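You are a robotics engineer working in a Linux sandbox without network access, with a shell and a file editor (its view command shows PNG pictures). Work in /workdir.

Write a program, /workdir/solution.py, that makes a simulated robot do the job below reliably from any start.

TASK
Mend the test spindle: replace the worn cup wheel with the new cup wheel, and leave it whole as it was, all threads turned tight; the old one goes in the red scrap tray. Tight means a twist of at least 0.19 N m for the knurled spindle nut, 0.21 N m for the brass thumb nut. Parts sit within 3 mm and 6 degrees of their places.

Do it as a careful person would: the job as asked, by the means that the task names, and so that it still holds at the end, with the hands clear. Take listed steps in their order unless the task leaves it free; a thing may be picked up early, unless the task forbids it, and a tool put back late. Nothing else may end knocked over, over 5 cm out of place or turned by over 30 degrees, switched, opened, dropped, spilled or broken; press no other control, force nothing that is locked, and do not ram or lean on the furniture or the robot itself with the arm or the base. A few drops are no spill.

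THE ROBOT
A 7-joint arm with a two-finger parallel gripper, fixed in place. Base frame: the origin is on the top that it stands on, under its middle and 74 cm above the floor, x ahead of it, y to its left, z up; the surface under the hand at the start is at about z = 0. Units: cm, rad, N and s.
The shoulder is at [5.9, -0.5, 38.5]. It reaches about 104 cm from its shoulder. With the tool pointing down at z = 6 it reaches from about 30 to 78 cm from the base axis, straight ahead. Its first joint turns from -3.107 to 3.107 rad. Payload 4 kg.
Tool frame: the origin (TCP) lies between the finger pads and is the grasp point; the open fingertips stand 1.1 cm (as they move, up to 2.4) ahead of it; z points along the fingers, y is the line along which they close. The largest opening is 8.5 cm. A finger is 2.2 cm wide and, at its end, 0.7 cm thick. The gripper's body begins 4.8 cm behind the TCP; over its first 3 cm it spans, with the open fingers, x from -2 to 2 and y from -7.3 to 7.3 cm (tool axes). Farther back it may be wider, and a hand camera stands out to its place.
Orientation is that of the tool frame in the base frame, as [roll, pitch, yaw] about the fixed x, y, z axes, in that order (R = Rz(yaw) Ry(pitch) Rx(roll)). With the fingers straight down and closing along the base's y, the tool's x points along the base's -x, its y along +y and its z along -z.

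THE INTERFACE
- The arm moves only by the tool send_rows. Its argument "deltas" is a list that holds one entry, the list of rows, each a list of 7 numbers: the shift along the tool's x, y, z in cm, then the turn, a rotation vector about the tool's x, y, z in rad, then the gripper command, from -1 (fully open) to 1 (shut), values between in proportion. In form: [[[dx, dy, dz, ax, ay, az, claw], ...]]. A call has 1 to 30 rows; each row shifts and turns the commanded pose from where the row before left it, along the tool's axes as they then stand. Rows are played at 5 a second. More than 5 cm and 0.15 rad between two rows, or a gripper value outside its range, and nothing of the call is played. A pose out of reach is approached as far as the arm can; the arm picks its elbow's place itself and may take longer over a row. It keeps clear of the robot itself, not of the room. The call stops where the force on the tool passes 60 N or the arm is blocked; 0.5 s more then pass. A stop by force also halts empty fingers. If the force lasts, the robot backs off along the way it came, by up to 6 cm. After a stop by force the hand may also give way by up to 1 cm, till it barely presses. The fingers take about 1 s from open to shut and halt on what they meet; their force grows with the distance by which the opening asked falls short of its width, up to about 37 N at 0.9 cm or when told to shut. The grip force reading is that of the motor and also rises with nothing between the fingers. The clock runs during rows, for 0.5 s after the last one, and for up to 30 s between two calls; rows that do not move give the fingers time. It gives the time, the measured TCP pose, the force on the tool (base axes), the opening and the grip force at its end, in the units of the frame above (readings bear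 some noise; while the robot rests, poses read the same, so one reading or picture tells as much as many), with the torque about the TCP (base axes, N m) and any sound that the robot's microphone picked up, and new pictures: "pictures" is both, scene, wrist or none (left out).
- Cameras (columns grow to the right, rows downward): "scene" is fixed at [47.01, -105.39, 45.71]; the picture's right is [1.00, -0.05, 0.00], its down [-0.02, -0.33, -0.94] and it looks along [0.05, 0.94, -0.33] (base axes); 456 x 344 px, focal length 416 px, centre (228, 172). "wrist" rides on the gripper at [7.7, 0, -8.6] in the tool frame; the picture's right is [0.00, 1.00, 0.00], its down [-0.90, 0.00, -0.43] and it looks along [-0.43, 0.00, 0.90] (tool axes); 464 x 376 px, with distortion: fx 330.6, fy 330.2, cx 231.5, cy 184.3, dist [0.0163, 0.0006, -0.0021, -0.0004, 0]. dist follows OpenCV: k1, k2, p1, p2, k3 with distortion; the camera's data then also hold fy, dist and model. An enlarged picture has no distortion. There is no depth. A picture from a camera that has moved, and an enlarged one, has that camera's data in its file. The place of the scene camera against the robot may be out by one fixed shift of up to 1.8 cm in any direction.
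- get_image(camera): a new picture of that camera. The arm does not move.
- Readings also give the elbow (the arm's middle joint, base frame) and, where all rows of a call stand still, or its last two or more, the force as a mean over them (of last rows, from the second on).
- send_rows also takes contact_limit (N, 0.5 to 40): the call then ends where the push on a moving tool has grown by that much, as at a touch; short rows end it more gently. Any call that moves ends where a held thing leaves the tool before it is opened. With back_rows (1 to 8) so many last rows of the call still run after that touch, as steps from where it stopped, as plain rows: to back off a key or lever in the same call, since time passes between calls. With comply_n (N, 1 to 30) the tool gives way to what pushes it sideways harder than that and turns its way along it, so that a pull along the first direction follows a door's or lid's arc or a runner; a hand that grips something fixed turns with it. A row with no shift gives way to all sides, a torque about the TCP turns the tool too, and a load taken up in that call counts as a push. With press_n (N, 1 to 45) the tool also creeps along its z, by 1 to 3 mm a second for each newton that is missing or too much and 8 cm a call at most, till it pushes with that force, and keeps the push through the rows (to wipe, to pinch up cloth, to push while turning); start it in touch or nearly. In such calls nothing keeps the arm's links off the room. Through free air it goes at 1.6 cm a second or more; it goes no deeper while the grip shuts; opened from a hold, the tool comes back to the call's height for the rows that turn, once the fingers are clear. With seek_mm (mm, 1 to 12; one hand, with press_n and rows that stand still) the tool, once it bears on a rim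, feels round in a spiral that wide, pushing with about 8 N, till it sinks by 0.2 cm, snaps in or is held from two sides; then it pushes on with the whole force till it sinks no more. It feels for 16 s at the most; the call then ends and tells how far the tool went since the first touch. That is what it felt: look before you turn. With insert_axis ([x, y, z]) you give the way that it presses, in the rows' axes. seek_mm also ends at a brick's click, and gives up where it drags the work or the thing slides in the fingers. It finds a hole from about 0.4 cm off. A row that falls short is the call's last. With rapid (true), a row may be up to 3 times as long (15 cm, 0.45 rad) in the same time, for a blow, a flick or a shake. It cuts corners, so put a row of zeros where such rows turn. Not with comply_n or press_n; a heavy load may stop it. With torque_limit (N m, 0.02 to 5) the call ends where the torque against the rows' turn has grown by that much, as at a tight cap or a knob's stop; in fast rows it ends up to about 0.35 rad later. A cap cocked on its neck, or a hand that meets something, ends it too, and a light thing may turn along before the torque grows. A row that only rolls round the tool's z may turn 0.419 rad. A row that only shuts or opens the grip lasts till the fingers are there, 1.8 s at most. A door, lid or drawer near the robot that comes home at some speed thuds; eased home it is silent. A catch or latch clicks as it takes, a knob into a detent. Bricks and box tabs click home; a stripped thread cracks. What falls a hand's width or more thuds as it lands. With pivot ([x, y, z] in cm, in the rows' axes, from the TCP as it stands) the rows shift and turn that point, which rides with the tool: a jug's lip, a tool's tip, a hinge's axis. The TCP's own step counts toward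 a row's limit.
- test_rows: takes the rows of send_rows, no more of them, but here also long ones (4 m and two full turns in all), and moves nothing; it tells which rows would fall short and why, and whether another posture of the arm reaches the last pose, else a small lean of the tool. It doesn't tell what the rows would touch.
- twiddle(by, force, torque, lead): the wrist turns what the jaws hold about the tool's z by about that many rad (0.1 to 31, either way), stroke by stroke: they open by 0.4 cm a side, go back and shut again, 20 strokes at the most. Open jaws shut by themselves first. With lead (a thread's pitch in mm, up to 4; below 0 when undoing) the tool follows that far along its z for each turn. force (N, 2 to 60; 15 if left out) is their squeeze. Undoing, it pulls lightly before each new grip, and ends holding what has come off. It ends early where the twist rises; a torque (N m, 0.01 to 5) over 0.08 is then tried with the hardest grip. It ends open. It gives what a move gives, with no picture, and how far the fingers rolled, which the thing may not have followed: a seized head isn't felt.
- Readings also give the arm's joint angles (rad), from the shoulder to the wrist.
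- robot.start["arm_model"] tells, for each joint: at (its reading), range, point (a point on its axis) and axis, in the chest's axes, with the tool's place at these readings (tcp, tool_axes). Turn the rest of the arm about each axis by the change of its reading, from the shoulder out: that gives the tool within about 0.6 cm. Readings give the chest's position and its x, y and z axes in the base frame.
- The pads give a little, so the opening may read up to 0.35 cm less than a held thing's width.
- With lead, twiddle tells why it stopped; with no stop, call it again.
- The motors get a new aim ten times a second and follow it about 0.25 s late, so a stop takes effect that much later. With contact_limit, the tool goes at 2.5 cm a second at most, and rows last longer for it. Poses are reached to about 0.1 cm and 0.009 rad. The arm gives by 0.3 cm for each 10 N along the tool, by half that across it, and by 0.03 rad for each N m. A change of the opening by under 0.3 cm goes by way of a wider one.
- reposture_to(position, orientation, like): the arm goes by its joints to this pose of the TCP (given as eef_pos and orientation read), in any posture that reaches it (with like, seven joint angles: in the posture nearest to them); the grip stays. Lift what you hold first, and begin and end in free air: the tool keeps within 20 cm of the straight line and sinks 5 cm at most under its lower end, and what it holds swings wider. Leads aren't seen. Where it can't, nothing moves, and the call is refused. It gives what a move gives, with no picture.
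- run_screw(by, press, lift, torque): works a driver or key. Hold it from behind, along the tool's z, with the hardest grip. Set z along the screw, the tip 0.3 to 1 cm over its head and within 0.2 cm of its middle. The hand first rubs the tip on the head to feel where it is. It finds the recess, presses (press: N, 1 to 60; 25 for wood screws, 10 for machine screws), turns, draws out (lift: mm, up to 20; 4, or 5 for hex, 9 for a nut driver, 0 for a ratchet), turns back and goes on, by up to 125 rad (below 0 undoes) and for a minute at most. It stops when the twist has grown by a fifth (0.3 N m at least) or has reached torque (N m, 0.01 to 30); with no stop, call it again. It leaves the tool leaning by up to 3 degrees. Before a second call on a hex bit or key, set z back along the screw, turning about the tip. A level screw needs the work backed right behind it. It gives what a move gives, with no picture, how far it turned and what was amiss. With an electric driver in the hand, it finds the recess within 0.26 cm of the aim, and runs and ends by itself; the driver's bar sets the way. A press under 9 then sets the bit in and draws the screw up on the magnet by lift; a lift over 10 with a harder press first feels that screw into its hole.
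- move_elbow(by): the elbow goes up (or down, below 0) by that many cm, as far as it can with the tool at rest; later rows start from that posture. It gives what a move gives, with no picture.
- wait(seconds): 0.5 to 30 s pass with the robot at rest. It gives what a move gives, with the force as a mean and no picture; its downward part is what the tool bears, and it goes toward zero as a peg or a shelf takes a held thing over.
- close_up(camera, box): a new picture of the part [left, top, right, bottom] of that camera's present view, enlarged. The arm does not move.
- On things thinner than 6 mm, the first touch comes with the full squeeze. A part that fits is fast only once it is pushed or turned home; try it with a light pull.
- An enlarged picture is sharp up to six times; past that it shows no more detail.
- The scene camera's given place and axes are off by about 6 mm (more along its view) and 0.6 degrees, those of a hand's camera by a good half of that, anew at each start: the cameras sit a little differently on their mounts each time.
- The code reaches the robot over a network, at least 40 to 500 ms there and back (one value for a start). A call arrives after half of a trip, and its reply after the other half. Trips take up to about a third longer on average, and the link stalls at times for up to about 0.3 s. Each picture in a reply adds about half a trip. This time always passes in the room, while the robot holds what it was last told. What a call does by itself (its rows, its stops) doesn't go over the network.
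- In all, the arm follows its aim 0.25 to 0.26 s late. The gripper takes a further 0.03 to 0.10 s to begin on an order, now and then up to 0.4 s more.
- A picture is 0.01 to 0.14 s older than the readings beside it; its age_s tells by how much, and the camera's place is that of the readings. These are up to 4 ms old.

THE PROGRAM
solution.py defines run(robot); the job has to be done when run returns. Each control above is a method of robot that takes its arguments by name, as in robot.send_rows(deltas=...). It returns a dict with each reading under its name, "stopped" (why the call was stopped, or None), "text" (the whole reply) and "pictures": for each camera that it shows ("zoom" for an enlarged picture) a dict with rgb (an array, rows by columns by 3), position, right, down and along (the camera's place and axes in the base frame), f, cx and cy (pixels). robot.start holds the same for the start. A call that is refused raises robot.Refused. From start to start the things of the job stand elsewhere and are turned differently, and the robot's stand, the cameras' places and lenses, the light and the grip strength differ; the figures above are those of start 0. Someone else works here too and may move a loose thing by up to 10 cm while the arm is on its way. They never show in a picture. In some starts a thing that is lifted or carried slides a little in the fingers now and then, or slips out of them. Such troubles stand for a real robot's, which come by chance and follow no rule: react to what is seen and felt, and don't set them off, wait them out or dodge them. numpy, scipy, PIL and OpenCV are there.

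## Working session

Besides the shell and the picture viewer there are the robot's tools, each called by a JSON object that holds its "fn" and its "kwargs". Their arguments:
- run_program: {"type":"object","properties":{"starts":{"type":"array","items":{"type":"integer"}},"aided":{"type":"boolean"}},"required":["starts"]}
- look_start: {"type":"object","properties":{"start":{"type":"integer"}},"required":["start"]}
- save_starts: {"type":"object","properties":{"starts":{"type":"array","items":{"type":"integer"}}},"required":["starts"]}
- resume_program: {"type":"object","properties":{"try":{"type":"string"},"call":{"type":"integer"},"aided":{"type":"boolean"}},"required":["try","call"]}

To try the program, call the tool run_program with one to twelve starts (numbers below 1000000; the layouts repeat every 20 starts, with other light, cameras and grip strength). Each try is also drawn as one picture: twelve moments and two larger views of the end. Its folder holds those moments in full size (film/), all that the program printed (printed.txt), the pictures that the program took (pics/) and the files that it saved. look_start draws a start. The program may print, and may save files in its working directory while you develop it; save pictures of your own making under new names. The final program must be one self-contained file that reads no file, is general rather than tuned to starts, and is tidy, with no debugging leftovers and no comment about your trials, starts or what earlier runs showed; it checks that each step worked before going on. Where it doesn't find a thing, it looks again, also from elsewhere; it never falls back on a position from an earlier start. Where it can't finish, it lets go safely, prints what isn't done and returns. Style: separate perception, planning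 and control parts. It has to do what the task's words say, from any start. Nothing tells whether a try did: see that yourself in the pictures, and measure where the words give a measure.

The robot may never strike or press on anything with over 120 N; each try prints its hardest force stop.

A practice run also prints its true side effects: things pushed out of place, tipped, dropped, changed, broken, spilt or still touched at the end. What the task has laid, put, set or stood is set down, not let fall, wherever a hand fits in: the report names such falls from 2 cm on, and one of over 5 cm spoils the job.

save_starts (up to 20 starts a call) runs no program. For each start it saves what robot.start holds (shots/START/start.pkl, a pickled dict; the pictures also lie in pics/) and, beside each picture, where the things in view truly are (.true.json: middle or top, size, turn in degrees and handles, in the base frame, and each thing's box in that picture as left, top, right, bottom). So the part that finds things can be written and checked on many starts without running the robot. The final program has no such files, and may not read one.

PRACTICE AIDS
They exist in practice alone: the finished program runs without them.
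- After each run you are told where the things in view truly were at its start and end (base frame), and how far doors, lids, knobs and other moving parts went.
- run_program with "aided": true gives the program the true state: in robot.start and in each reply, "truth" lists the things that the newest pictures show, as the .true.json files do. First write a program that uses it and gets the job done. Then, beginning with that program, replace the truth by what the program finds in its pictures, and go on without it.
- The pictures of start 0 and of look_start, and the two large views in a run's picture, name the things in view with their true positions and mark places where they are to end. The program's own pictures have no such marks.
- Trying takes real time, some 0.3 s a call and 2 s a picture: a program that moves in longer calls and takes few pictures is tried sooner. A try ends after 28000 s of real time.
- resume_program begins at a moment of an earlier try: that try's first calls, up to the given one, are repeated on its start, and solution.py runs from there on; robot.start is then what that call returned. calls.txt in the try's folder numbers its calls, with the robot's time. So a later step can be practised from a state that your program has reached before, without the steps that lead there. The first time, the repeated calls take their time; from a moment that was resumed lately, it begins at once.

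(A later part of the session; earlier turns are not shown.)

```bash
cd /workdir && ls . src dev runs | head -120 && cat src/00_head.py src/10_shapes.py src/20_view.py
```

```text
.:
dev
pics
runs
shots
solution.py
src
start0

dev:
a.png
aided1.py
b.png
data.py
e.py
lib0.py
m.py
mont.py
mounts.pkl
p.sh
s1.py
scene0.png
scene1.png
t1.py
t2.py
t3.py
tab.py
wrist0.png
wrist1.png

runs:
003_start1
004_start1
005_start1
006_start1
007_start1
008_start1
009_start1
010_start1
011_start0
011_start12
011_start13
012_start1
012_start10
012_start11
012_start14
012_start17
012_start2
012_start3
012_start4
012_start5
012_start6
012_start7
012_start8

src:
00_head.py
10_shapes.py
20_view.py
"""Change the cup wheel of the test spindle.

The spindle is stripped (brass nut, hood, knurled nut, flange, worn wheel), the
worn wheel is laid in the scrap tray, and all is built up again round the new
wheel. Units: cm, rad, N and N m. The file has four parts: geometry,
perception, planning and control; the job itself comes last.
"""
from collections import namedtuple

import cv2
import numpy as np
from scipy import ndimage
from scipy.optimize import least_squares
from scipy.spatial.transform import Rotation


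class Failure(Exception):
    """A step that could not be done."""


# =============================================================================
# Geometry: poses and the shapes of the parts
# =============================================================================

UP = np.array([0.0, 0.0, 1.0])


def turn(rotvec):
    return Rotation.from_rotvec(rotvec).as_matrix()


def rotvec_of(rot):
    return Rotation.from_matrix(rot).as_rotvec()


def wrap(angle):
    return (angle + np.pi) % (2 * np.pi) - np.pi


def unit(heading):
    return np.array([np.cos(heading), np.sin(heading), 0.0])


def at(point, z):
    return np.array([point[0], point[1], z], float)


def flat_distance(a, b):
    return float(np.hypot(a[0] - b[0], a[1] - b[1]))


def swing(a, b):
    """The least rotation that takes direction a to direction b."""
    axis = np.cross(a, b)
    size = np.linalg.norm(axis)
    if size < 1e-9:
        return np.eye(3) if a @ b > 0 else turn([np.pi, 0, 0])
    return turn(axis / size * np.arctan2(size, a @ b))


def pointing_down(heading, lean=0.0):
    """Tool axes with x along the heading; a lean tips the fingers that way."""
    x = unit(heading)
    return np.c_[x, np.cross(-UP, x), -UP] @ turn([0, lean, 0])


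class Pose:
    """A rigid placement: position p and rotation matrix rot."""

    def __init__(self, p, rot=None):
        self.p = np.array(p, float)
        self.rot = np.eye(3) if rot is None else np.array(rot, float)

    def __mul__(self, other):
        return Pose(self.apply(other.p), self.rot @ other.rot)

    def apply(self, points):
        return np.asarray(points, float) @ self.rot.T + self.p

    def inverse(self):
        return Pose(-self.rot.T @ self.p, self.rot.T)

    def shifted(self, by):
        return Pose(self.p + by, self.rot)

    def at_height(self, z):
        return Pose(at(self.p, z), self.rot)

    def nudged(self, step):
        """Shifted by step[:3] and turned by step[3:], both in its own axes."""
        return self * Pose(step[:3], turn(step[3:]))

    def levelled(self):
        return Pose(self.p, swing(self.axis, UP) @ self.rot)

    @property
    def axis(self):
        return self.rot[:, 2]

    @property
    def tilt(self):
        return float(np.arccos(np.clip(self.rot[2, 2], -1, 1)))

    @property
    def heading(self):
        return float(np.arctan2(self.rot[1, 0], self.rot[0, 0]))


def ring(radius, z, count, centre=(0.0, 0.0), arc=(0.0, 2 * np.pi)):
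    """Points and tangents along a level circle or arc."""
    a = arc[0] + (np.arange(count) + 0.5) / count * (arc[1] - arc[0])
    points = np.c_[centre[0] + radius * np.cos(a), centre[1] + radius * np.sin(a), np.full(count, z)]
    return points, np.c_[-np.sin(a), np.cos(a), np.zeros(count)]


def segment(a, b, count):
    """Points and tangents along a straight edge."""
    a, b = np.array(a, float), np.array(b, float)
    share = (np.arange(count)[:, None] + 0.5) / count
    return a + share * (b - a), np.tile((b - a) / np.linalg.norm(b - a), (count, 1))


class Shape:
    """A solid, with its origin in the middle of its foot, and its edges."""

    size = 1.0

    def curves(self, eye):
        raise NotImplementedError

    def contains(self, points):
        raise NotImplementedError

    def hides(self, points, eye):
        sight = eye - points
        sight /= np.linalg.norm(sight, axis=1, keepdims=True)
        steps = np.geomspace(0.12, self.size, 24)[:, None, None]
        return self.contains(points + steps * sight).any(axis=0)

    def edges(self, eye):
        """Points and tangents of the edges that an eye at this place sees."""
        points, tangents = (np.vstack(c) for c in zip(*self.curves(eye)))
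        seen = ~self.hides(points, eye)
        return points[seen], tangents[seen]


class Turned(Shape):
    """A solid of revolution, given by its section as (radius, height) corners."""

    GRAIN = 0.01

    def __init__(self, section, marks=()):
        self.section = np.array(section, float)
        self.radius, self.height = self.section.max(axis=0)
        self.size = float(np.hypot(2 * self.radius, self.height))
        self.rings = [ring(r, z, int(16 + 40 * r / self.radius)) for r, z in [*section, *marks] if r > 0]
        corners = np.round(self.section / self.GRAIN).astype(np.int32) + [0, 4]
        filled = cv2.fillPoly(np.zeros(corners.max(axis=0)[::-1] + 5, np.uint8), [corners], 1)
        self.filled = cv2.erode(filled, np.ones((5, 5), np.uint8)).astype(bool)

    def curves(self, eye):
        found = list(self.rings)
        away, bearing = np.hypot(eye[0], eye[1]), np.arctan2(eye[1], eye[0])
        for (r, z0), (r1, z1) in zip(self.section, self.section[1:]):
            if r == r1 and z1 > z0 and 0 < r < away:
                count = int(8 * (z1 - z0) / self.radius * away / np.linalg.norm(eye)) + 1
                for side in (-1, 1):
                    foot = r * unit(bearing + side * np.arccos(r / away))
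                    found.append(segment(at(foot, z0), at(foot, z1), count))
        return found

    def contains(self, points):
        row = np.clip(points[..., 2] / self.GRAIN + 4.5, 0, self.filled.shape[0] - 1)
        column = np.minimum(np.hypot(points[..., 0], points[..., 1]) / self.GRAIN + 0.5, self.filled.shape[1] - 1)
        return self.filled[row.astype(int), column.astype(int)]


class Hood(Shape):
    """The guard: a cut disc with two holed tabs along x, a skirt and a knob."""

    RADIUS, FLAT, TOP, PLATE = 6.1, -3.05, 7.7, 0.3
    TAB_END, TAB_SIDE, HOLE = 9.5, 1.3, 0.5
    size, radius, height = 16.0, 9.6, 10.3

    def __init__(self):
        r, top, side, end = self.RADIUS, self.TOP, self.TAB_SIDE, self.TAB_END
        self.knob = Turned([(0, top), (1.2, top), (1.2, 10.05), (0.95, 10.3), (0, 10.3)])
        root, cut = np.arcsin(side / r), np.arcsin(self.FLAT / r)
        self.outline = [ring(r, top, 44, arc=(root, np.pi - root)),
                        ring(r, top, 5, arc=(cut, -root)),
                        ring(r, top, 5, arc=(np.pi + root, np.pi - cut)),
                        ring(r, 0.0, 24, arc=(cut, np.pi - cut)),
                        segment((-r * np.cos(cut), self.FLAT, top), (r * np.cos(cut), self.FLAT, top), 26)]
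        for way in (-1, 1):
            self.outline.append(ring(self.HOLE, top, 16, centre=(way * POST_SPACING, 0)))
            self.outline.append(segment((way * end, -side, top), (way * end, side, top), 10))
            for y in (-side, side):
                self.outline.append(segment((way * r, y, top), (way * end, y, top), 12))

    def curves(self, eye):
        return self.outline + self.knob.curves(eye)

    def covers(self, x, y, margin=0.0):
        disc = (np.hypot(x, y) < self.RADIUS + margin) & (y > self.FLAT - margin)
        return disc | (abs(x) < self.TAB_END + margin) & (abs(y) < self.TAB_SIDE + margin)

    def contains(self, points):
        x, y, z = np.moveaxis(points, -1, 0)
        plate = self.covers(x, y, -0.03) & (z > self.TOP - self.PLATE)
        body = (np.hypot(x, y) < self.RADIUS - 0.03) & (y > self.FLAT) & (z > 0)
        return (plate | body) & (z < self.TOP) | self.knob.contains(points)


POST_SPACING = 8.2
HOOD_SHAPE = Hood()
BRASS_SHAPE = Turned([(0.44, 0), (0.9, 0), (0.9, 0.5), (1.4, 0.5), (1.4, 1.77), (1.32, 1.85), (0.52, 1.85),
                      (0.44, 1.77)])
KNURLED_SHAPE = Turned([(0.64, 0), (1.15, 0), (1.15, 0.55), (1.8, 0.55), (1.8, 2.07), (1.72, 2.15), (0.72, 2.15),
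                        (0.64, 2.07)])
FLANGE_SHAPE = Turned([(0.66, 0), (2.05, 0), (2.1, 0.52), (2.02, 0.6), (1.3, 0.6), (1.3, 2.52), (1.22, 2.6),
                       (0.74, 2.6), (0.66, 2.52)])
WHEEL_SHAPE = Turned([(0.65, 0), (5, 0), (5, 3.9), (4.9, 4), (3.9, 4), (3.8, 3.9), (3.8, 1.2), (0.65, 1.2)],
                     marks=[(3.1, 1.2)])

# =============================================================================
# Perception: fitting the shapes to pictures
# =============================================================================

def fingertip_reach(gap):
    """How far the fingertips stand ahead of the TCP at this opening."""
    return 2.4 - 0.093 * (max(gap, 1.0) / 2 - 0.5) ** 2


class View:
    """One picture with its camera, its colour gradients and the fingers masked out."""

    def __init__(self, picture, mount=np.zeros(6), tool=None, gap=None):
        self.rgb = np.asarray(picture["rgb"], np.float32)
        self.focal = np.array([picture["f"], picture.get("fy", picture["f"])])
        self.centre = np.array([picture["cx"], picture["cy"]])
        self.dist = np.array(picture.get("dist", np.zeros(5)), float)
        axes = np.c_[picture["right"], picture["down"], picture["along"]]
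        self.stated = Pose(picture["position"], Rotation.from_matrix(axes).as_matrix())
        self.camera = self.stated.nudged(mount)
        self.tool = tool
        self.clear = np.zeros(self.rgb.shape[:2], np.uint8)
        self.clear[3:-3, 3:-3] = 1
        if tool is not None:
            self._mask_fingers(gap)
        self._gradients = {}

    def _mask_fingers(self, gap):
        tip, inner = fingertip_reach(gap), gap / 2
        pad = [(1.15, inner, tip), (1.15, inner + 0.9, tip), (1.2, inner, tip - 3.8), (1.2, inner + 2.0, tip - 3.8),
               (0.9, inner + 1.6, tip - 1.0)]
        link = [(1.5, inner, tip - 3.7), (1.5, inner + 2.0, tip - 3.7), (1.5, inner + 4.2, tip - 6.3),
                (2.0, inner, tip - 7.5), (2.0, inner + 3.5, tip - 7.5)]
        for side in (-1, 1):
            for block in (pad, link):
                corners = [(face * x, side * y, z) for x, y, z in block for face in (-1, 1)]
                outline = np.clip(self.project(self.tool.apply(corners)), -9999, 9999)
                cv2.fillConvexPoly(self.clear, cv2.convexHull(outline.astype(np.int32)), 0)

    def project(self, points, camera=None):
        camera = camera or self.camera
        local = (np.asarray(points) - camera.p) @ camera.rot
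        xy = local[..., :2] / np.maximum(local[..., 2:], 0.5)
        if self.dist.any():
            k1, k2, p1, p2, _ = self.dist
            x, y = xy[..., 0], xy[..., 1]
            r2 = np.minimum(x * x + y * y, 4.0)
            gain = 1 + k1 * r2 + k2 * r2 * r2
            xy = np.stack([x * gain + 2 * p1 * x * y + p2 * (r2 + 2 * x * x),
                           y * gain + 2 * p2 * x * y + p1 * (r2 + 2 * y * y)], axis=-1)
        return xy * self.focal + self.centre

    def on_plane(self, pixel, z):
        """Where the ray of a pixel meets the level plane at height z (lens distortion left out)."""
        ray = self.camera.rot @ np.r_[(np.asarray(pixel) - self.centre) / self.focal, 1.0]
        return self.camera.p + ray * (z - self.camera.p[2]) / min(ray[2], -1e-3)

    def scale(self, point):
        """Pixels to the centimetre at a point."""
        return self.focal[0] / max((point - self.camera.p) @ self.camera.axis, 1.0)

    def shows(self, pixels):
        return self.sample(self.clear, pixels, cv2.INTER_NEAREST) > 0

    @staticmethod
    def sample(image, pixels, method=cv2.INTER_LINEAR):
        grid = np.asarray(pixels, np.float32).reshape(-1, pixels.shape[-2], 2)
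        return cv2.remap(image, grid, None, method).reshape(pixels.shape[:-1] + image.shape[2:])

    def plan(self, centre, z, half, step):
        """The picture seen from straight above on a level plane: points, colours, validity."""
        span = np.arange(-half, half + step / 2, step)
        x, y = np.meshgrid(centre[0] + span, centre[1] + span)
        points = np.dstack([x, y, np.full(x.shape, float(z))])
        pixels = self.project(points)
        return points, self.sample(cv2.GaussianBlur(self.rgb, (0, 0), 1.0), pixels), self.shows(pixels)

    def gradients(self, blur):
        if blur not in self._gradients:
            tone = cv2.GaussianBlur(np.log(self.rgb + 20), (0, 0), blur)
            gain = self.clear[..., None] * np.float32(np.hypot(blur, 1.0) * 2.5 / 8)
            self._gradients[blur] = [cv2.Sobel(tone, cv2.CV_32F, *order) * gain for order in ((1, 0), (0, 1))]
        return self._gradients[blur]

    def contrast(self, pixels, normals, blur):
        """The step in log colour across the given normals, where an edge runs that way."""
        gx, gy = (self.sample(g, pixels) for g in self.gradients(blur))
        nx, ny = (normals[..., i:i + 1].astype(np.float32) for i in (0, 1))
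        across, along = gx * nx + gy * ny, gy * nx - gx * ny
        across, along = (np.sqrt(np.einsum("...i,...i", g, g) / 3) for g in (across, along))
        return np.maximum(across - 1.5 * along, 0)

    def trace(self, shape, pose, others=()):
        """The edges of a placed shape that this view shows: its own points, pixels, normals."""
        points, tangents = shape.edges(pose.inverse().apply(self.camera.p))
        pixels = self.project(pose.apply(points))
        along = self.project(pose.apply(points + 0.01 * tangents)) - pixels
        normals = along[:, ::-1] * [1, -1] / (np.linalg.norm(along, axis=1, keepdims=True) + 1e-12)
        keep = self.shows(pixels)
        for other, place in others:
            back = place.inverse()
            keep &= ~other.hides((back * pose).apply(points), back.apply(self.camera.p))
        return points[keep], pixels[keep], normals[keep]

    def nearest_edges(self, pixels, normals, spread):
        """For each pixel, the offset along its normal to a close edge, and a weight from 0 to 1."""
        offsets = np.arange(-np.ceil(2.5 * spread) - 1, np.ceil(2.5 * spread) + 1.1, 0.5)
        line = pixels[:, None] + offsets[:, None] * normals[:, None]
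        profile = self.contrast(line, normals[:, None], 1.0)
        left, middle, right = profile[:, :-2], profile[:, 1:-1], profile[:, 2:]
        peak = (middle > left) & (middle >= right)
        where = offsets[1:-1] + peak * 0.25 * (right - left) / np.maximum(2 * middle - left - right, 1e-6)
        merit = peak * edge_merit(middle) * np.exp(-0.5 * (where / spread) ** 2)
        best = np.arange(len(pixels)), merit.argmax(axis=1)
        return where[best], merit[best]


def edge_merit(contrast):
    return contrast ** 2 / (contrast ** 2 + 0.07 ** 2)


def align(tracks, unknown_spread, spreads):
    """Least squares pull of model points onto picture edges.

    Each track is (view, normals, pixels_of, pixels per cm); pixels_of maps the
    unknowns to the pixels of its points. The unknowns start at zero and are
    expected within unknown_spread. spreads are the search widths in cm.
    """
    unknown_spread = np.array(unknown_spread, float)
    free = np.flatnonzero(unknown_spread)
    x = np.zeros(len(unknown_spread))
    probes = 1e-4 * np.eye(len(x))[free]
    slopes = [np.stack([((pixels_of(probe) - pixels_of(x)) * normals).sum(axis=1) / 1e-4 for probe in probes], axis=1)
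              for _, normals, pixels_of, _ in tracks]
    for spread in spreads:
        matrix = np.diag(unknown_spread[free] ** -2.0)
        pull = -matrix @ x[free]
        for (view, normals, pixels_of, scale), slope in zip(tracks, slopes):
            offsets, weights = view.nearest_edges(pixels_of(x), normals, max(spread * scale, 1.0))
            weights = weights / max(0.06 * scale, 1.5) ** 2
            matrix += slope.T @ (slope * weights[:, None])
            pull += slope.T @ (offsets * weights)
        x[free] += np.linalg.solve(matrix, pull)
    return x
```

```bash
cd /workdir && cat dev/lib0.py dev/e.py
```

```text
import numpy as np, pickle
from scipy.spatial.transform import Rotation as Rot
from scipy.optimize import least_squares
def rv2R(v): return Rot.from_rotvec(v).as_matrix()
def R2rv(R): return Rot.from_matrix(R).as_rotvec()
def down(yaw, tilt=0.0):
    x=np.array([np.cos(yaw),np.sin(yaw),0]); z=np.array([0,0,-1.]); R=np.c_[x,np.cross(z,x),z]
    return R@rv2R([0,tilt,0])
def claw(gap): return float(np.clip(1-2*gap/8.5,-1,1))
class Arm:
    def __init__(s,robot):
        s.robot=robot; s.m=robot.start.get('arm_model') or {'at': [0.39881, 0.32201, 0.95836, 1.53188, -0.26477, 1.42524, -2.5679], 'range': [[-3.05433, 3.05433], [-2.19911, 2.19911], [-3.05433, 3.05433], [0.03491, 2.53073], [-3.05433, 3.05433], [-2.04204, 2.04204], [-3.05433, 3.05433]], 'point': [[6.0, 0.0, -12.83], [6.21, -0.5, 0.0], [12.59, 1.5, 19.96], [19.04, 4.62, 39.75], [36.67, -6.05, 36.57], [45.49, -11.72, 35.03], [45.5, -11.71, 18.29]], 'axis': [[0.0, 0.0, 1.0], [-0.3883, 0.9215, 0.0], [-0.2916, -0.1229, -0.9486], [0.4921, 0.8311, -0.2589], [-0.831, 0.5371, 0.1448], [0.5428, 0.8398, 0.0], [-0.0001, 0.0001, 1.0]], 'slides': [False, False, False, False, False, False, False], 'tcp':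 [45.5, -11.71, 4.08], 'tool_axes': [[-1.0, 0.0001, -0.0001], [0.0001, 1.0, -0.0001], [0.0001, -0.0001, -1.0]]}; s.T={}; s.take(robot.start,'start'); s.c=-1 if s.r['finger_gap']>8 else (1 if s.r['grip_force']>15 else claw(s.r['finger_gap']))
        s.sync(); s.scene=robot.get_image(camera='scene'); s.T.update({t['name']:t for t in s.scene.get('truth') or []}); s.scene=s.scene['pictures']['scene']
        s.chest=np.array(robot.start['chest position'])
    def take(s,r,tag=''):
        s.r=r; s.p=np.array(r['eef_pos']); s.R=Rot.from_euler('xyz',r['orientation']).as_matrix(); s.q=np.array(r['joint angles'])
        for t in r.get('truth') or []: s.T[t['name']]=t
        known=('clock','eef_pos','orientation','force','moment','finger_gap','grip_force','joint angles','elbow','chest','joints allow')
        ex=[l for l in r['text'].split('\n') if not l.startswith(tuple(k+':' for k in known)) and not l.startswith(('chest','joints allow'))]
        print(tag,r['clock'],r['eef_pos'],r['orientation'],'F',r['force'],'M',r['moment'],'gap',r['finger_gap'],r['grip_force'],[e[:230] for e in ex])
        return r
    def fk(s,q):
        m=s.m; p=np.array(m['tcp']); R=np.array(m['tool_axes']).T
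        for i in range(6,-1,-1):
            A=rv2R(np.array(m['axis'][i])*(q[i]-m['at'][i])); c=np.array(m['point'][i]); p=c+A@(p-c); R=A@R
        return p+s.chest,R
    def ik(s,p,R):
        az=np.arctan2(p[1],p[0]-6); h=np.arctan2(R[1,0],R[0,0])
        best=None
        for sg in (1,-1):
            q0=np.array([az,0.6,0,1.5,0,1.0,sg*((h-az+np.pi)%(2*np.pi)-np.pi)])
            def f(q):
                a,B=s.fk(q); return np.r_[a-p,30*R2rv(B.T@R),q[2]]
            c=np.sum(f(q0)[3:]**2)
            if best is None or c<best[0]: best=(c,q0)
        return least_squares(f,best[1]).x
    def repo(s,p,R):
        q=s.ik(np.array(p),R); print('like',q.round(2))
        r=s.take(s.robot.reposture_to(position=[float(v) for v in p],orientation=Rot.from_matrix(R).as_euler('xyz').tolist(),like=q.tolist()),'repo'); print(' q',s.q); s.cp=np.array(p,float); s.cR=R; return r
    def sync(s): s.cp=s.p.copy(); s.cR=s.R.copy()
    def go(s,p=None,R=None,gap=None,step=4,hold=0,**k):
        p=s.cp if p is None else np.array(p,float); R=s.cR if R is None else R
        if gap is not None: s.c=claw(gap)
        rv=R2rv(s.cR.T@R); n=int(max(np.linalg.norm(p-s.cp)/step,np.linalg.norm(rv)/0.14))+1
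        n=min(n,30-hold)
        rows=[];Rc=s.cR
        for i in range(n):
            rows.append([*map(float,Rc.T@(p-s.cp)/n),*map(float,rv/n),s.c]); Rc=Rc@rv2R(rv/n)
        rows+=[[0]*6+[s.c]]*hold
        r=s.take(s.robot.send_rows(deltas=[rows],**k),'go%s'%p.round(2).tolist())
        s.cp,s.cR=p.copy(),R.copy()
        if 'seek_mm' in k or 'comply_n' in k or 'torque_limit' in k and r['stopped']: s.sync()
        elif r['stopped'] or 'press_n' in k: s.cp[2]=s.p[2]
        return r
    def z(s,z,**k): return s.go([s.cp[0],s.cp[1],z],**k)
    def tw(s,**k):
        r=s.take(s.robot.twiddle(**k),'tw'); s.sync(); print(' q',s.q); return r
    def rows(s,rows,**k): return s.take(s.robot.send_rows(deltas=[[list(map(float,r))+[s.c] for r in rows]],**k),'rows')
    def look(s,*names):
        r=s.robot.get_image(camera='wrist'); s.last=r['pictures']['wrist']
        for t in r.get('truth') or []: s.T[t['name']]=t
        s.tr(*names)
    def zoom(s,P,rad,cam='wrist'):
        if cam=='wrist':
            d=s.R.T@(np.array(P)-s.p)-[7.7,0,-8.6]; v=np.array([[0,1,0],[-.9026,0,-.4305],[-.4305,0,.9026]])@d; f,c,W,H=330.6,(231.5,184.3),464,376
        else:
            z=s.scene; v=np.array([z['right'],z['down'],z['along']])@(np.array(P)-z['position']); f,c,W,H=z['f'],(z['cx'],z['cy']),456,344
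        u=v[:2]/v[2]*f+c; r=rad/v[2]*f
        r=s.robot.close_up(camera=cam,box=[int(max(0,u[0]-1.23*r)),int(max(0,u[1]-r)),int(min(W,u[0]+1.23*r)),int(min(H,u[1]+r))])
        for t in r.get('truth') or []: s.T[t['name']]=t
    def grip(s,gap,n=3,**k):
        s.c=claw(gap); return s.rows([[0]*6]*n,**k)
    def tr(s,*names):
        for n in names:
            for k,t in s.T.items():
                if n in k: print('   TRUE',k,t.get('centre'),t.get('yaw'),t.get('tilt'),t.get('foot_top_z'))
import time
Z=np.array([0,0,1.]); J=np.array([6.,0,0])
def wrap(a): return (a+np.pi)%(2*np.pi)-np.pi
def azi(p): return np.arctan2(p[1],p[0]-6)
def unit(h): return np.array([np.cos(h),np.sin(h),0])
def at(p,z): return np.array([p[0],p[1],z])
class Stop(Exception): pass
def run(robot):
    try: job(robot)
    except Stop as e: print('STOP',e)
    print(' '*3000)
def job(robot):
    a=Arm(robot)
    def note(*s): print('##',*s)
    def head(): return np.arctan2(a.cR[1,0],a.cR[0,0])
    def trim(g=0.5):
        a.cp=a.cp+g*(a.p-a.cp); a.cR=rv2R(g*R2rv(a.R@a.cR.T))@a.cR
    def travel(p,h,tilt=0,gap=None,**k):
        if gap is not None: a.c=claw(gap)
        p=np.array(p,float); a0,a1=azi(a.cp),azi(p); r0,r1=np.hypot(*(a.cp-J)[:2]),np.hypot(*(p-J)[:2])
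        h0=a0+wrap(head()-a0); h1=a1+wrap(h-a1)
        t0=R2rv(down(h0).T@a.cR); t1=np.array([0,tilt,0])
        n=int(max(np.hypot(np.hypot(r1-r0,max(r0,r1)*(a1-a0)),p[2]-a.cp[2])/3,(abs(h1-h0)+np.linalg.norm(t1-t0))/0.14))+1
        rows=[];P,R=a.cp,a.cR
        for s in np.arange(1,n+1)/n:
            P1=at(J+unit(a0+s*(a1-a0))*(r0+s*(r1-r0)),a.cp[2]+s*(p[2]-a.cp[2])); R1=down(h0+s*(h1-h0))@rv2R(t0+s*(t1-t0))
            rows.append([*(R.T@(P1-P)),*R2rv(R.T@R1)]); P,R=P1,R1
        rows+=[[0]*6]*2
        for i in range(0,len(rows),30):
            r=a.rows(rows[i:i+30],**(k if i+30>=len(rows) else {}))
            if r['stopped'] or 'out of reach' in r['text']: a.sync(); odd(r); return r
        a.cp,a.cR=P,R; trim(); return r
    def odd(r):
        if r['stopped'] and 'as much as was asked' not in r['stopped'] and 'torque grew' not in r['stopped']:
            note('ODD',r['stopped']); a.take(robot.wait(seconds=1)); a.look(''); 
            for t in robot.get_image(camera='scene')['truth']: a.T[t['name']]=t
            note('FELL',a.p,a.r['clock'],[(k,t['centre'],t['tilt']) for k,t in a.T.items() if held[0] in k]); a.grip(8.5); a.z(a.p[2]+8,hold=2,pictures='wrist'); raise Stop('odd')
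        return r
    def z(v,**k): return odd(a.z(v,**k))
    def tp(n): return np.array([t for k,t in a.T.items() if n in k][0]['centre'])
    def T(n): return [t for k,t in a.T.items() if n in k][0]
    def hoodpose():
        t=T('hood'); y=np.radians(t['yaw']); return np.array(t['centre'])-1.52*unit(y+np.pi/2),y
    held=['']
    def inhand(n):
        held[0]=n
        if 'wheel' in n or 'worn' in n or 'hood' in n or 'new' in n: a.look()
        else: a.zoom(a.p-1.0*Z,2.8)
        c=hoodpose()[0] if 'hood' in n else tp(n)
        note('INHAND',n,(a.R.T@(c-a.p)).round(2),'tilt',T(n)['tilt'],'gap',a.r['finger_gap']); return c-a.p
    def park(P,z0,gap,n):
        inhand(n); z(z0+1.2,step=2,hold=1); z(z0-0.5,step=0.12,contact_limit=2.5); a.grip(gap,1); z(z0+7,hold=2)
    def roll(by,n,lead,**k):
        dz=np.diff(np.round(np.arange(n+1)*lead*by/6.283/n,2)); r=a.rows([[0,0,d,0,0,by/n] for d in dz]+[[0]*6]*2,**k)
        if r['stopped']: a.sync()
        else: a.cp=a.cp+a.cR[:,2]*lead*by/6.283; a.cR=a.cR@rv2R([0,0,by])
        return r
    def back(by,gap):
        c=claw(gap); a.take(robot.send_rows(deltas=[[[0]*6+[c]]+[[0,0,0,0,0,by/11,c]]*11+[[0]*6+[c]]*2+[[0]*6+[1]]]),'back'); a.c=1; a.cR=a.cR@rv2R([0,0,by])
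    S=4.19
    def undo(P,top,zg,gap,lead,n):
        note('UNDO',n); az=azi(P)
        a.repo(at(P,top+9),down(az)); travel(at(P,top+5),az,gap=gap); a.zoom(at(P,top),2.8)
        travel(at(P,zg+1.5),az+1.57); a.zoom(at(P,top),2.8)
        travel(at(P,zg),az-1.57); a.zoom(at(P,top),2.8)
        travel(at(P,zg),az-S/2); a.grip(0,3)
        for i in range(14):
            roll(-S,12,lead)
            if i>=8:
                z0=a.cp[2]; r=a.z(z0+0.6,step=0.1,contact_limit=6)
                if not r['stopped']: break
                a.z(z0)
            back(S,gap)
        else: raise Stop('not off')
        note('off after',i+1); inhand(n); z(a.cp[2]+2,step=0.5,hold=2); inhand(n); z(20,step=2)
    def insert(P,n,zc,zend,h=None):
        # zc: TCP height of first contact
        h=head() if h is None else h
        travel(at(P,zc+1.5),h); d=inhand(n); travel(at(P0[0]-d,zc+0.7),h); d=inhand(n); travel(at(P0[0]-d,zc+0.4),h)
        for i in range(8):
            r=z(zend-0.5,step=0.12,contact_limit=4); r=a.rows([[0]*6]*3); F=np.array(r['mean force'])
            note('INS',n,a.p,F,zend)
            if a.p[2]<zend+0.25: break
            if np.hypot(*F[:2])>0.7: a.go(a.cp+0.06*at(F,0)/np.hypot(*F[:2])+0.1*Z)
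            else: a.rows([[0]*6]*3,press_n=8,seek_mm=4); a.sync()
        else: raise Stop('insert')
        inhand(n); a.tr(n)
    def tighten(P,zg,gap,lead,n):
        az=azi(P); a.grip(gap,1); travel(at(P,zg+6*lead),az+S/2); a.zoom(a.p-Z,2.8); a.tr(n); a.grip(0,3); z(a.cp[2]-0.08)
        for i in range(14):
            r=roll(S,14,lead,torque_limit=0.12)
            if r['stopped']: break
            a.go(a.cp+Z*0.02*(r['mean force'][2]-1.5)) if abs(r['mean force'][2]-1.5)>3 else None
            back(-S,gap)
        for j in range(40):
            r=roll(0.035,1,0)
            if r['moment'][2]>0.35: break
        note('TIGHT',n,i+1,j+1,r['moment']); a.grip(gap,1); z(a.cp[2]+7,hold=2); a.zoom(at(P,zg-1),3); a.tr(n)
    def pick(n,dz,gap,h):
        P=tp(n); travel(at(P,22),h,gap=8.5,pictures='wrist'); P=tp(n); travel(at(P,dz+6),h); a.zoom(P,3.5); P1=tp(n)
        if np.linalg.norm(P1-P)>0.3: note('MOVED',n,P,P1); return pick(n,dz,gap,h)
        travel(at(P,dz+3),h,gap=gap); travel(at(P,dz),h); a.zoom(P,2.8); a.grip(0,3); inhand(n); z(dz+2,step=1,hold=3); inhand(n); z(20,step=2)
    o=at(tp('worn') if 'worn cup wheel' in a.T else hoodpose()[0],0); yaw=hoodpose()[1]; ex,ey=unit(yaw),unit(yaw+np.pi/2); b=o+8.2*ex; az=azi(o)
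    L=lambda x,y:o+x*ex+y*ey
    P0=[o]
    note('SURVEY')
    try: a.repo(at(o,36),down(az))
    except robot.Refused as e: note('REFUSED',e); raise Stop('repo')
    a.look()
    m=L(0,-17); travel(at(m,42),azi(m),pictures='wrist')
    for P in (tp('new'),np.array(a.T['scrap']['top'])):
        d=np.hypot(*(P-J)[:2]); r=np.clip(d,36,58); travel(at(J+unit(azi(P))*r,36),azi(P),tilt=np.arctan2(d-r,36),pictures='wrist'); a.zoom(P,13)
    for dh,zz in ((0,27),(1.7,24),(-1.7,24)):
        travel(at(o,zz),az+dh,pictures='wrist'); a.zoom(at(o,15.6),2.5)
    pb,pk,pf,ph=L(13,-14),L(10,-23),L(4,-14),L(-8,-20)
    if np.hypot(*(ph-J)[:2])<32: pb,pk,pf,ph=L(14,-13),L(19,-5),L(19,5),L(7,-23)
    undo(b,14.8,15.8,4.4,0.125,'brass'); travel(at(pb,20),azi(pb)); park(pb,2.8,4.6,'brass'); z(22)
    note('HOOD'); hh=min((yaw+np.pi/2,yaw-np.pi/2),key=lambda h:abs(wrap(h-az)))
    travel(at(o,22),hh,gap=4.5,pictures='wrist'); K=hoodpose()[0]; travel(at(K,15.8),hh); a.grip(0,3); inhand('hood'); z(18.5,step=0.4,hold=3); inhand('hood'); z(27,step=1.5,hold=3); inhand('hood')
    travel(at(ph,27),hh); park(ph,10.5,4.5,'hood'); z(22)
    undo(o,11.9,12.7,5.2,0.15,'knurled'); travel(at(pk,20),azi(pk)); park(pk,2.9,5.2,'knurled'); z(20)
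    note('FLANGE'); hw=min((yaw,yaw+np.pi),key=lambda h:abs(wrap(h-az)))
    travel(at(o,19),hw,gap=4); a.zoom(at(o,9),6); P=tp('flange'); travel(at(P,14),hw); a.zoom(at(o,9),3.5); z(10.5,step=0.5,contact_limit=5); a.grip(0,3); inhand('flange'); z(16,step=0.6,hold=3); inhand('flange'); z(20)
    travel(at(pf,20),hw); park(pf,3.3,4.5,'flange'); z(20)
    note('WORN'); ty=down(hw)[:,1]; travel(at(o,20),hw,gap=3.4); a.zoom(at(o,9),6.5); P=tp('worn'); travel(at(P-4.4*ty,15),hw); z(10,step=0.5,contact_limit=5); a.grip(0,3); inhand('worn'); z(16.5,step=0.6,hold=3); inhand('worn'); z(21,step=2)
    P=np.array(a.T['scrap']['top']); d=np.hypot(*(P-J)[:2]); sg=1 if d<50 else -1; u=unit(azi(P))
    travel(at(P+sg*u*(4.4+(1.0 if d>74 else 0)),21),azi(P)-sg*np.pi/2); park(None,4.4,2.4,'worn'); z(20,hold=2,pictures='wrist'); a.tr('worn')
    note('NEW'); travel(at(o,28),az); a.repo(at(o,28),down(az))
    for i in range(4):
        P=tp('new'); d=np.hypot(*(P-J)[:2]); r=np.clip(d,32,66); A=azi(P)
        travel(at(J+unit(A)*r,22),A,tilt=np.arctan2(d-r,22),gap=8.5,pictures='wrist'); a.zoom(P,7.5)
        if np.linalg.norm(tp('new')-P)>0.3: note('MOVED new',P,tp('new')); continue
        if d>74:
            tilt=np.arcsin((d-67)/31); G=P+4.4*unit(A+np.pi/2); R=down(A,tilt)
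            travel(at(G,4.3)-7*R[:,2],A,tilt,gap=4,pictures='wrist')
            if np.linalg.norm(tp('new')-P)>0.3: note('MOVED new',P,tp('new')); continue
            a.go(at(G,4.3),step=0.5,contact_limit=5); a.grip(0,3); z(5.8,step=0.5,hold=2); inhand('new')
            a.go(a.cp+at(L(-19,2*np.sign((J-o)@ey)*3)-P,0),step=1.5,hold=2); inhand('new'); z(3.5,step=0.12,contact_limit=3); a.grip(4,1); a.go(a.cp-7*R[:,2]); a.look('new'); continue
        sg=1 if d<45 else -1; h=A-sg*np.pi/2; G=P+sg*4.4*unit(A)
        travel(at(G,12),h,gap=3.6,pictures='wrist')
        if np.linalg.norm(tp('new')-P)>0.3: note('MOVED new',P,tp('new')); continue
        z(7.5); z(4.0,step=0.5,contact_limit=5); a.grip(0,3); inhand('new'); z(6,step=1,hold=3); inhand('new'); z(21,step=2); break
    travel(at(o-4.4*ty,21),hw); insert(o-4.4*ty,'new',15.8,10.0); a.grip(3.4,1); z(20,hold=2,pictures='wrist'); a.tr('new')
    note('FLANGE ON'); pick('flange',3.3,4.6,hw); travel(at(o,20),hw); insert(o,'flange',15.1,10.5); a.grip(4,1); z(19,hold=2); a.zoom(at(o,9),6); a.tr('flange')
    note('KNURLED ON'); pick('knurled',2.9,5.6,azi(pk)); travel(at(o,20),az); a.repo(at(o,20),down(az)); insert(o,'knurled',14.7,13.6); tighten(o,12.7,5.2,0.15,'knurled')
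    note('HOOD ON'); z(24)
    for i in range(3):
        K,y=hoodpose(); h=hh+wrap(y-yaw); travel(at(K,24),h,gap=8.5,pictures='wrist'); travel(at(K,16),h,pictures='wrist')
        if np.linalg.norm(hoodpose()[0]-K)<0.3: break
        note('MOVED hood')
    K,y=hoodpose(); travel(at(K,10.5),h,gap=4.5); a.grip(0,3); inhand('hood'); z(12.5,step=1,hold=3); inhand('hood'); z(27,step=2); travel(at(o,27),hh,pictures='wrist')
    insert(o,'hood',17.8,15.8,hh-wrap(hoodpose()[1]-yaw)); a.grip(4.5,1); z(24,hold=2,pictures='wrist'); a.tr('hood')
    note('BRASS ON'); P0[0]=b; pick('brass',2.8,4.8,azi(pb)); z(21); travel(at(b,21),azi(b)); a.repo(at(b,21),down(azi(b))); insert(b,'brass',17.4,16.55); tighten(b,15.8,4.4,0.125,'brass')
    travel(at(o,32),az,gap=8.5,pictures='both'); a.tr('')
```

```bash
cd /workdir && cat dev/data.py dev/t2.py; nproc; free -g
```

```text
import json,glob,re,os,numpy as np,cv2
from PIL import Image
np.set_printoptions(suppress=True,linewidth=200,precision=3)
def pic(f):
    d=json.load(open(f[:-4]+'.json')); d['rgb']=np.array(Image.open(f).convert('RGB')); return d
def pics(D): return sorted(glob.glob(D+'/pics/*.png'),key=lambda f:(int(os.path.basename(f).split('_')[0]),f))
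def overlay(view,items,sc=1.0,gamma=0.7,txt=''):
    im=(255*(view.rgb/255)**gamma); im[view.clear==0]=im[view.clear==0]*0.8+[0,0,40]
    im=cv2.resize(im.clip(0,255).astype(np.uint8),None,fx=sc,fy=sc,interpolation=cv2.INTER_CUBIC if sc>=1 else cv2.INTER_AREA)
    for sh,po in items:
        for u in view.trace(sh,po)[1]:
            v=np.round((u+.5)*sc-.5).astype(int); im[max(v[1],0):v[1]+1+(sc>1.4),max(v[0],0):v[0]+1+(sc>1.4)]=(255,0,255)
    cv2.putText(im,txt,(3,12),0,0.4,(0,255,0),1)
    return im
def sheet(ims,cols,out='dev/a.png'):
    H=max(i.shape[0] for i in ims);W=max(i.shape[1] for i in ims); rows=(len(ims)+cols-1)//cols
    M=np.zeros((rows*H,cols*W,3),np.uint8)
    for k,i in enumerate(ims): M[k//cols*H:k//cols*H+i.shape[0],k%cols*W:k%cols*W+i.shape[1]]=i
    Image.fromarray(M).save(out)
def load(g):
    src=''.join(open(f).read() for f in sorted(glob.glob('/workdir/src/*.py')))
    open('/tmp/sol_all.py','w').write(src); exec(compile(src,'/tmp/sol_all.py','exec'),g)
def truth0(s):
    T={}
    for c in ['scene','wrist']:
        for t in json.load(open(f'/workdir/shots/{s%20}/pics/000_{c}.true.json'))['things']: T[t['name']]=t
    return T
def frames(D,g):
    """pictures of an aided1 run, with tool pose, gap, in-hand label and section"""
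    from scipy.spatial.transform import Rotation as Rot
    Pose=g['Pose']; reads=[]; sec=''
    for l in open(D+'/printed.txt'):
        m=re.search(r' [\d.]+ (\[[^]]*\]) (\[[^]]*\]) F .* gap (\S+)',l)
        if m: reads.append(dict(p=np.array(eval(m[1])),R=Rot.from_euler('xyz',eval(m[2])).as_matrix(),gap=float(m[3]),sec=sec,held=None))
        elif l.startswith('## INHAND'):
            m=re.match(r'## INHAND (\w+) \[(.*?)\] tilt (\d+)',l); reads[-1]['held']=(m[1],np.array(m[2].split(),float),int(m[3]))
        elif re.match('## (SURVEY|UNDO|HOOD|FLANGE|WORN|NEW|KNURLED|BRASS)',l): sec=l[3:].strip()
    out=[];k=0;C=None
    for f in pics(D):
        if 'scene' in f: continue
        d=json.load(open(f[:-4]+'.json')); cam=Pose(d['position'],np.c_[d['right'],d['down'],d['along']])
        if C is None: C=Pose(reads[0]['p'],reads[0]['R']).inverse()*cam
        t=cam*C.inverse()
        ok=lambda r:np.linalg.norm(r['p']-t.p)<0.16 and np.abs(r['R']-t.rot).max()<0.01
        j=k
        while j<len(reads) and not ok(reads[j]): j+=1
        if j==len(reads): continue
        if out and j==k and out[-1]['held'] is None and j+1<len(reads) and reads[j+1]['held'] and ok(reads[j+1]): j+=1
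        elif not(reads[j]['sec'].endswith('ON') and 'zoom' in f and reads[j]['gap']>4.3):
            i=j
            while i<len(reads) and ok(reads[i]):
                if reads[i]['held'] and i>k: j=i;break
                i+=1
        k=j; out.append(dict(reads[j],f=f,tool=t,C=C))
    return out
import sys,pickle; sys.path.insert(0,'dev')
from data import *; load(globals())
import itertools
def grid_fit(v,sh,po,half):
    pts,px,n=v.trace(sh,po); s=v.scale(po.p); r=np.arange(-half*s,half*s+1,2.0); S=np.array(list(itertools.product(r,r)))
    m=edge_merit(v.contrast(px[None]+S[:,None],n[None],1.5)).mean(1); d=S[m.argmax()]/s
    return po.shifted(v.camera.rot@[d[0],d[1],0])
res={};ims=[]
for s in (1,2,3,4,5,6,7,10):
    D=f'runs/012_start{s}'; F=frames(D,globals()); T=truth0(s); o=at(T['worn cup wheel']['centre'],0); Rz=turn([0,0,np.pi])
    things={'hood':(HOOD_SHAPE,Pose(o+5.3*UP,Rz)),'brass':(BRASS_SHAPE,Pose(o+[-8.2,0,13])),'kn':(KNURLED_SHAPE,Pose(o+9.8*UP))}
    obs=[]
    for f in F:
        if f['held']: continue
        if f['sec']=='SURVEY' and flat_distance(f['p'],o)<1: obs.append((f,'hood'))
        if f['sec']=='UNDO brass': obs.append((f,'brass'))
        if f['sec']=='UNDO knurled': obs.append((f,'kn'))
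    V=[(View(pic(f['f']),tool=f['tool'],gap=f['gap']),k) for f,k in obs]
    tg=[v.project(grid_fit(v,*things[k],1.0).apply([0,0,things[k][0].height-1])) for v,k in V]
    m=least_squares(lambda m:np.r_[np.concatenate([(v.project(things[k][1].apply([0,0,things[k][0].height-1]),v.stated.nudged(m))-t)/v.scale(things[k][1].p)/0.1 for (v,k),t in zip(V,tg)]),m/[.3,.3,.5,.006,.006,.006]],np.zeros(6),loss='soft_l1').x
    for sp in ([.15,.15,.1,.1],[.07,.05,.05],[.03,.02,.02]):
        tr=[]
        for v,k in V:
            v.camera=v.stated.nudged(m); sh,po=things[k]; pts,px,n=v.trace(sh,po,[things['brass']] if k=='hood' else [])
            tr.append((v,n,lambda x,v=v,P=po.apply(pts):v.project(P,v.stated.nudged(m+x)),v.scale(po.p)))
        m=m+align(tr,[.5]*3+[.01]*3,sp)
    for v,k in V: v.camera=v.stated.nudged(m)
    print(s,len(F),F[0]['C'].p,m[:3],np.degrees(m[3:])); res[s]=m
    if s==1: ims=[overlay(V[i][0],[things[V[i][1]]],1.3) for i in (3,4,7,9,10,12)]
pickle.dump(res,open('dev/mounts.pkl','wb')); sheet(ims,3)
2
               total        used        free      shared  buff/cache   available
Mem:               3           0           3           0           0           3
Swap:              0           0           0
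```

```bash
cd /workdir && cat dev/m.py; ls runs/012_start3/pics/*.png | head -100 | xargs -n1 basename | tr '\n' ' '; python dev/m.py dev/a.png 4 1 shots/{0,1,2,3,4,5,6,7,8,9,10,11}/pics/000_scene.png; python dev/m.py dev/b.png 4 1 shots/{12,13,14,15,16,17,18,19}/pics/000_scene.png
```

```text
import sys,numpy as np,cv2,os
from PIL import Image
# usage: m.py out cols scale files...
out,cols,sc=sys.argv[1],int(sys.argv[2]),float(sys.argv[3])
ims=[]
for f in sys.argv[4:]:
    im=np.array(Image.open(f).convert('RGB')); im=cv2.resize(im,None,fx=sc,fy=sc,interpolation=cv2.INTER_CUBIC if sc>1 else cv2.INTER_AREA)
    cv2.putText(im,os.path.basename(f)[:-4],(3,12),0,0.45,(255,255,0),1); ims.append(im)
H=max(i.shape[0] for i in ims);W=max(i.shape[1] for i in ims)
rows=(len(ims)+cols-1)//cols
M=np.zeros((rows*H,cols*W,3),np.uint8)
for k,i in enumerate(ims): M[k//cols*H:k//cols*H+i.shape[0],k%cols*W:k%cols*W+i.shape[1]]=i
Image.fromarray(M).save(out)
000_scene.png 000_wrist.png 001_scene.png 004_wrist.png 005_wrist.png 006_wrist.png 008_zoom.png 009_wrist.png 011_zoom.png 012_wrist.png 013_zoom.png 014_wrist.png 016_zoom.png 017_wrist.png 019_zoom.png 023_zoom.png 026_zoom.png 029_zoom.png 059_zoom.png 062_zoom.png 065_zoom.png 073_wrist.png 076_wrist.png 079_wrist.png 081_wrist.png 083_wrist.png 093_zoom.png 095_zoom.png 098_zoom.png 129_zoom.png 132_zoom.png 135_zoom.png 143_zoom.png 145_zoom.png 148_zoom.png 150_zoom.png 153_zoom.png 161_zoom.png 165_wrist.png 167_wrist.png 171_wrist.png 176_wrist.png 180_wrist.png 181_zoom.png 182_wrist.png 183_wrist.png 184_zoom.png 185_wrist.png 189_wrist.png 192_wrist.png 196_wrist.png 197_wrist.png 198_zoom.png 199_wrist.png 203_wrist.png 205_wrist.png 210_wrist.png 212_wrist.png 216_wrist.png 218_wrist.png 219_wrist.png 222_zoom.png 225_zoom.png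 227_zoom.png 229_zoom.png 233_zoom.png 235_zoom.png 240_zoom.png 243_zoom.png 244_wrist.png 246_zoom.png 249_zoom.png 251_zoom.png 253_zoom.png 259_zoom.png 261_zoom.png 272_zoom.png 275_zoom.png 306_zoom.png 308_wrist.png 309_wrist.png 312_wrist.png 314_wrist.png 316_wrist.png 318_wrist.png 320_wrist.png 328_wrist.png 330_wrist.png 331_wrist.png 333_zoom.png 336_zoom.png 338_zoom.png 340_zoom.png 346_zoom.png 349_zoom.png 353_zoom.png 356_zoom.png 396_zoom.png 397_scene.png 397_wrist.png 
```

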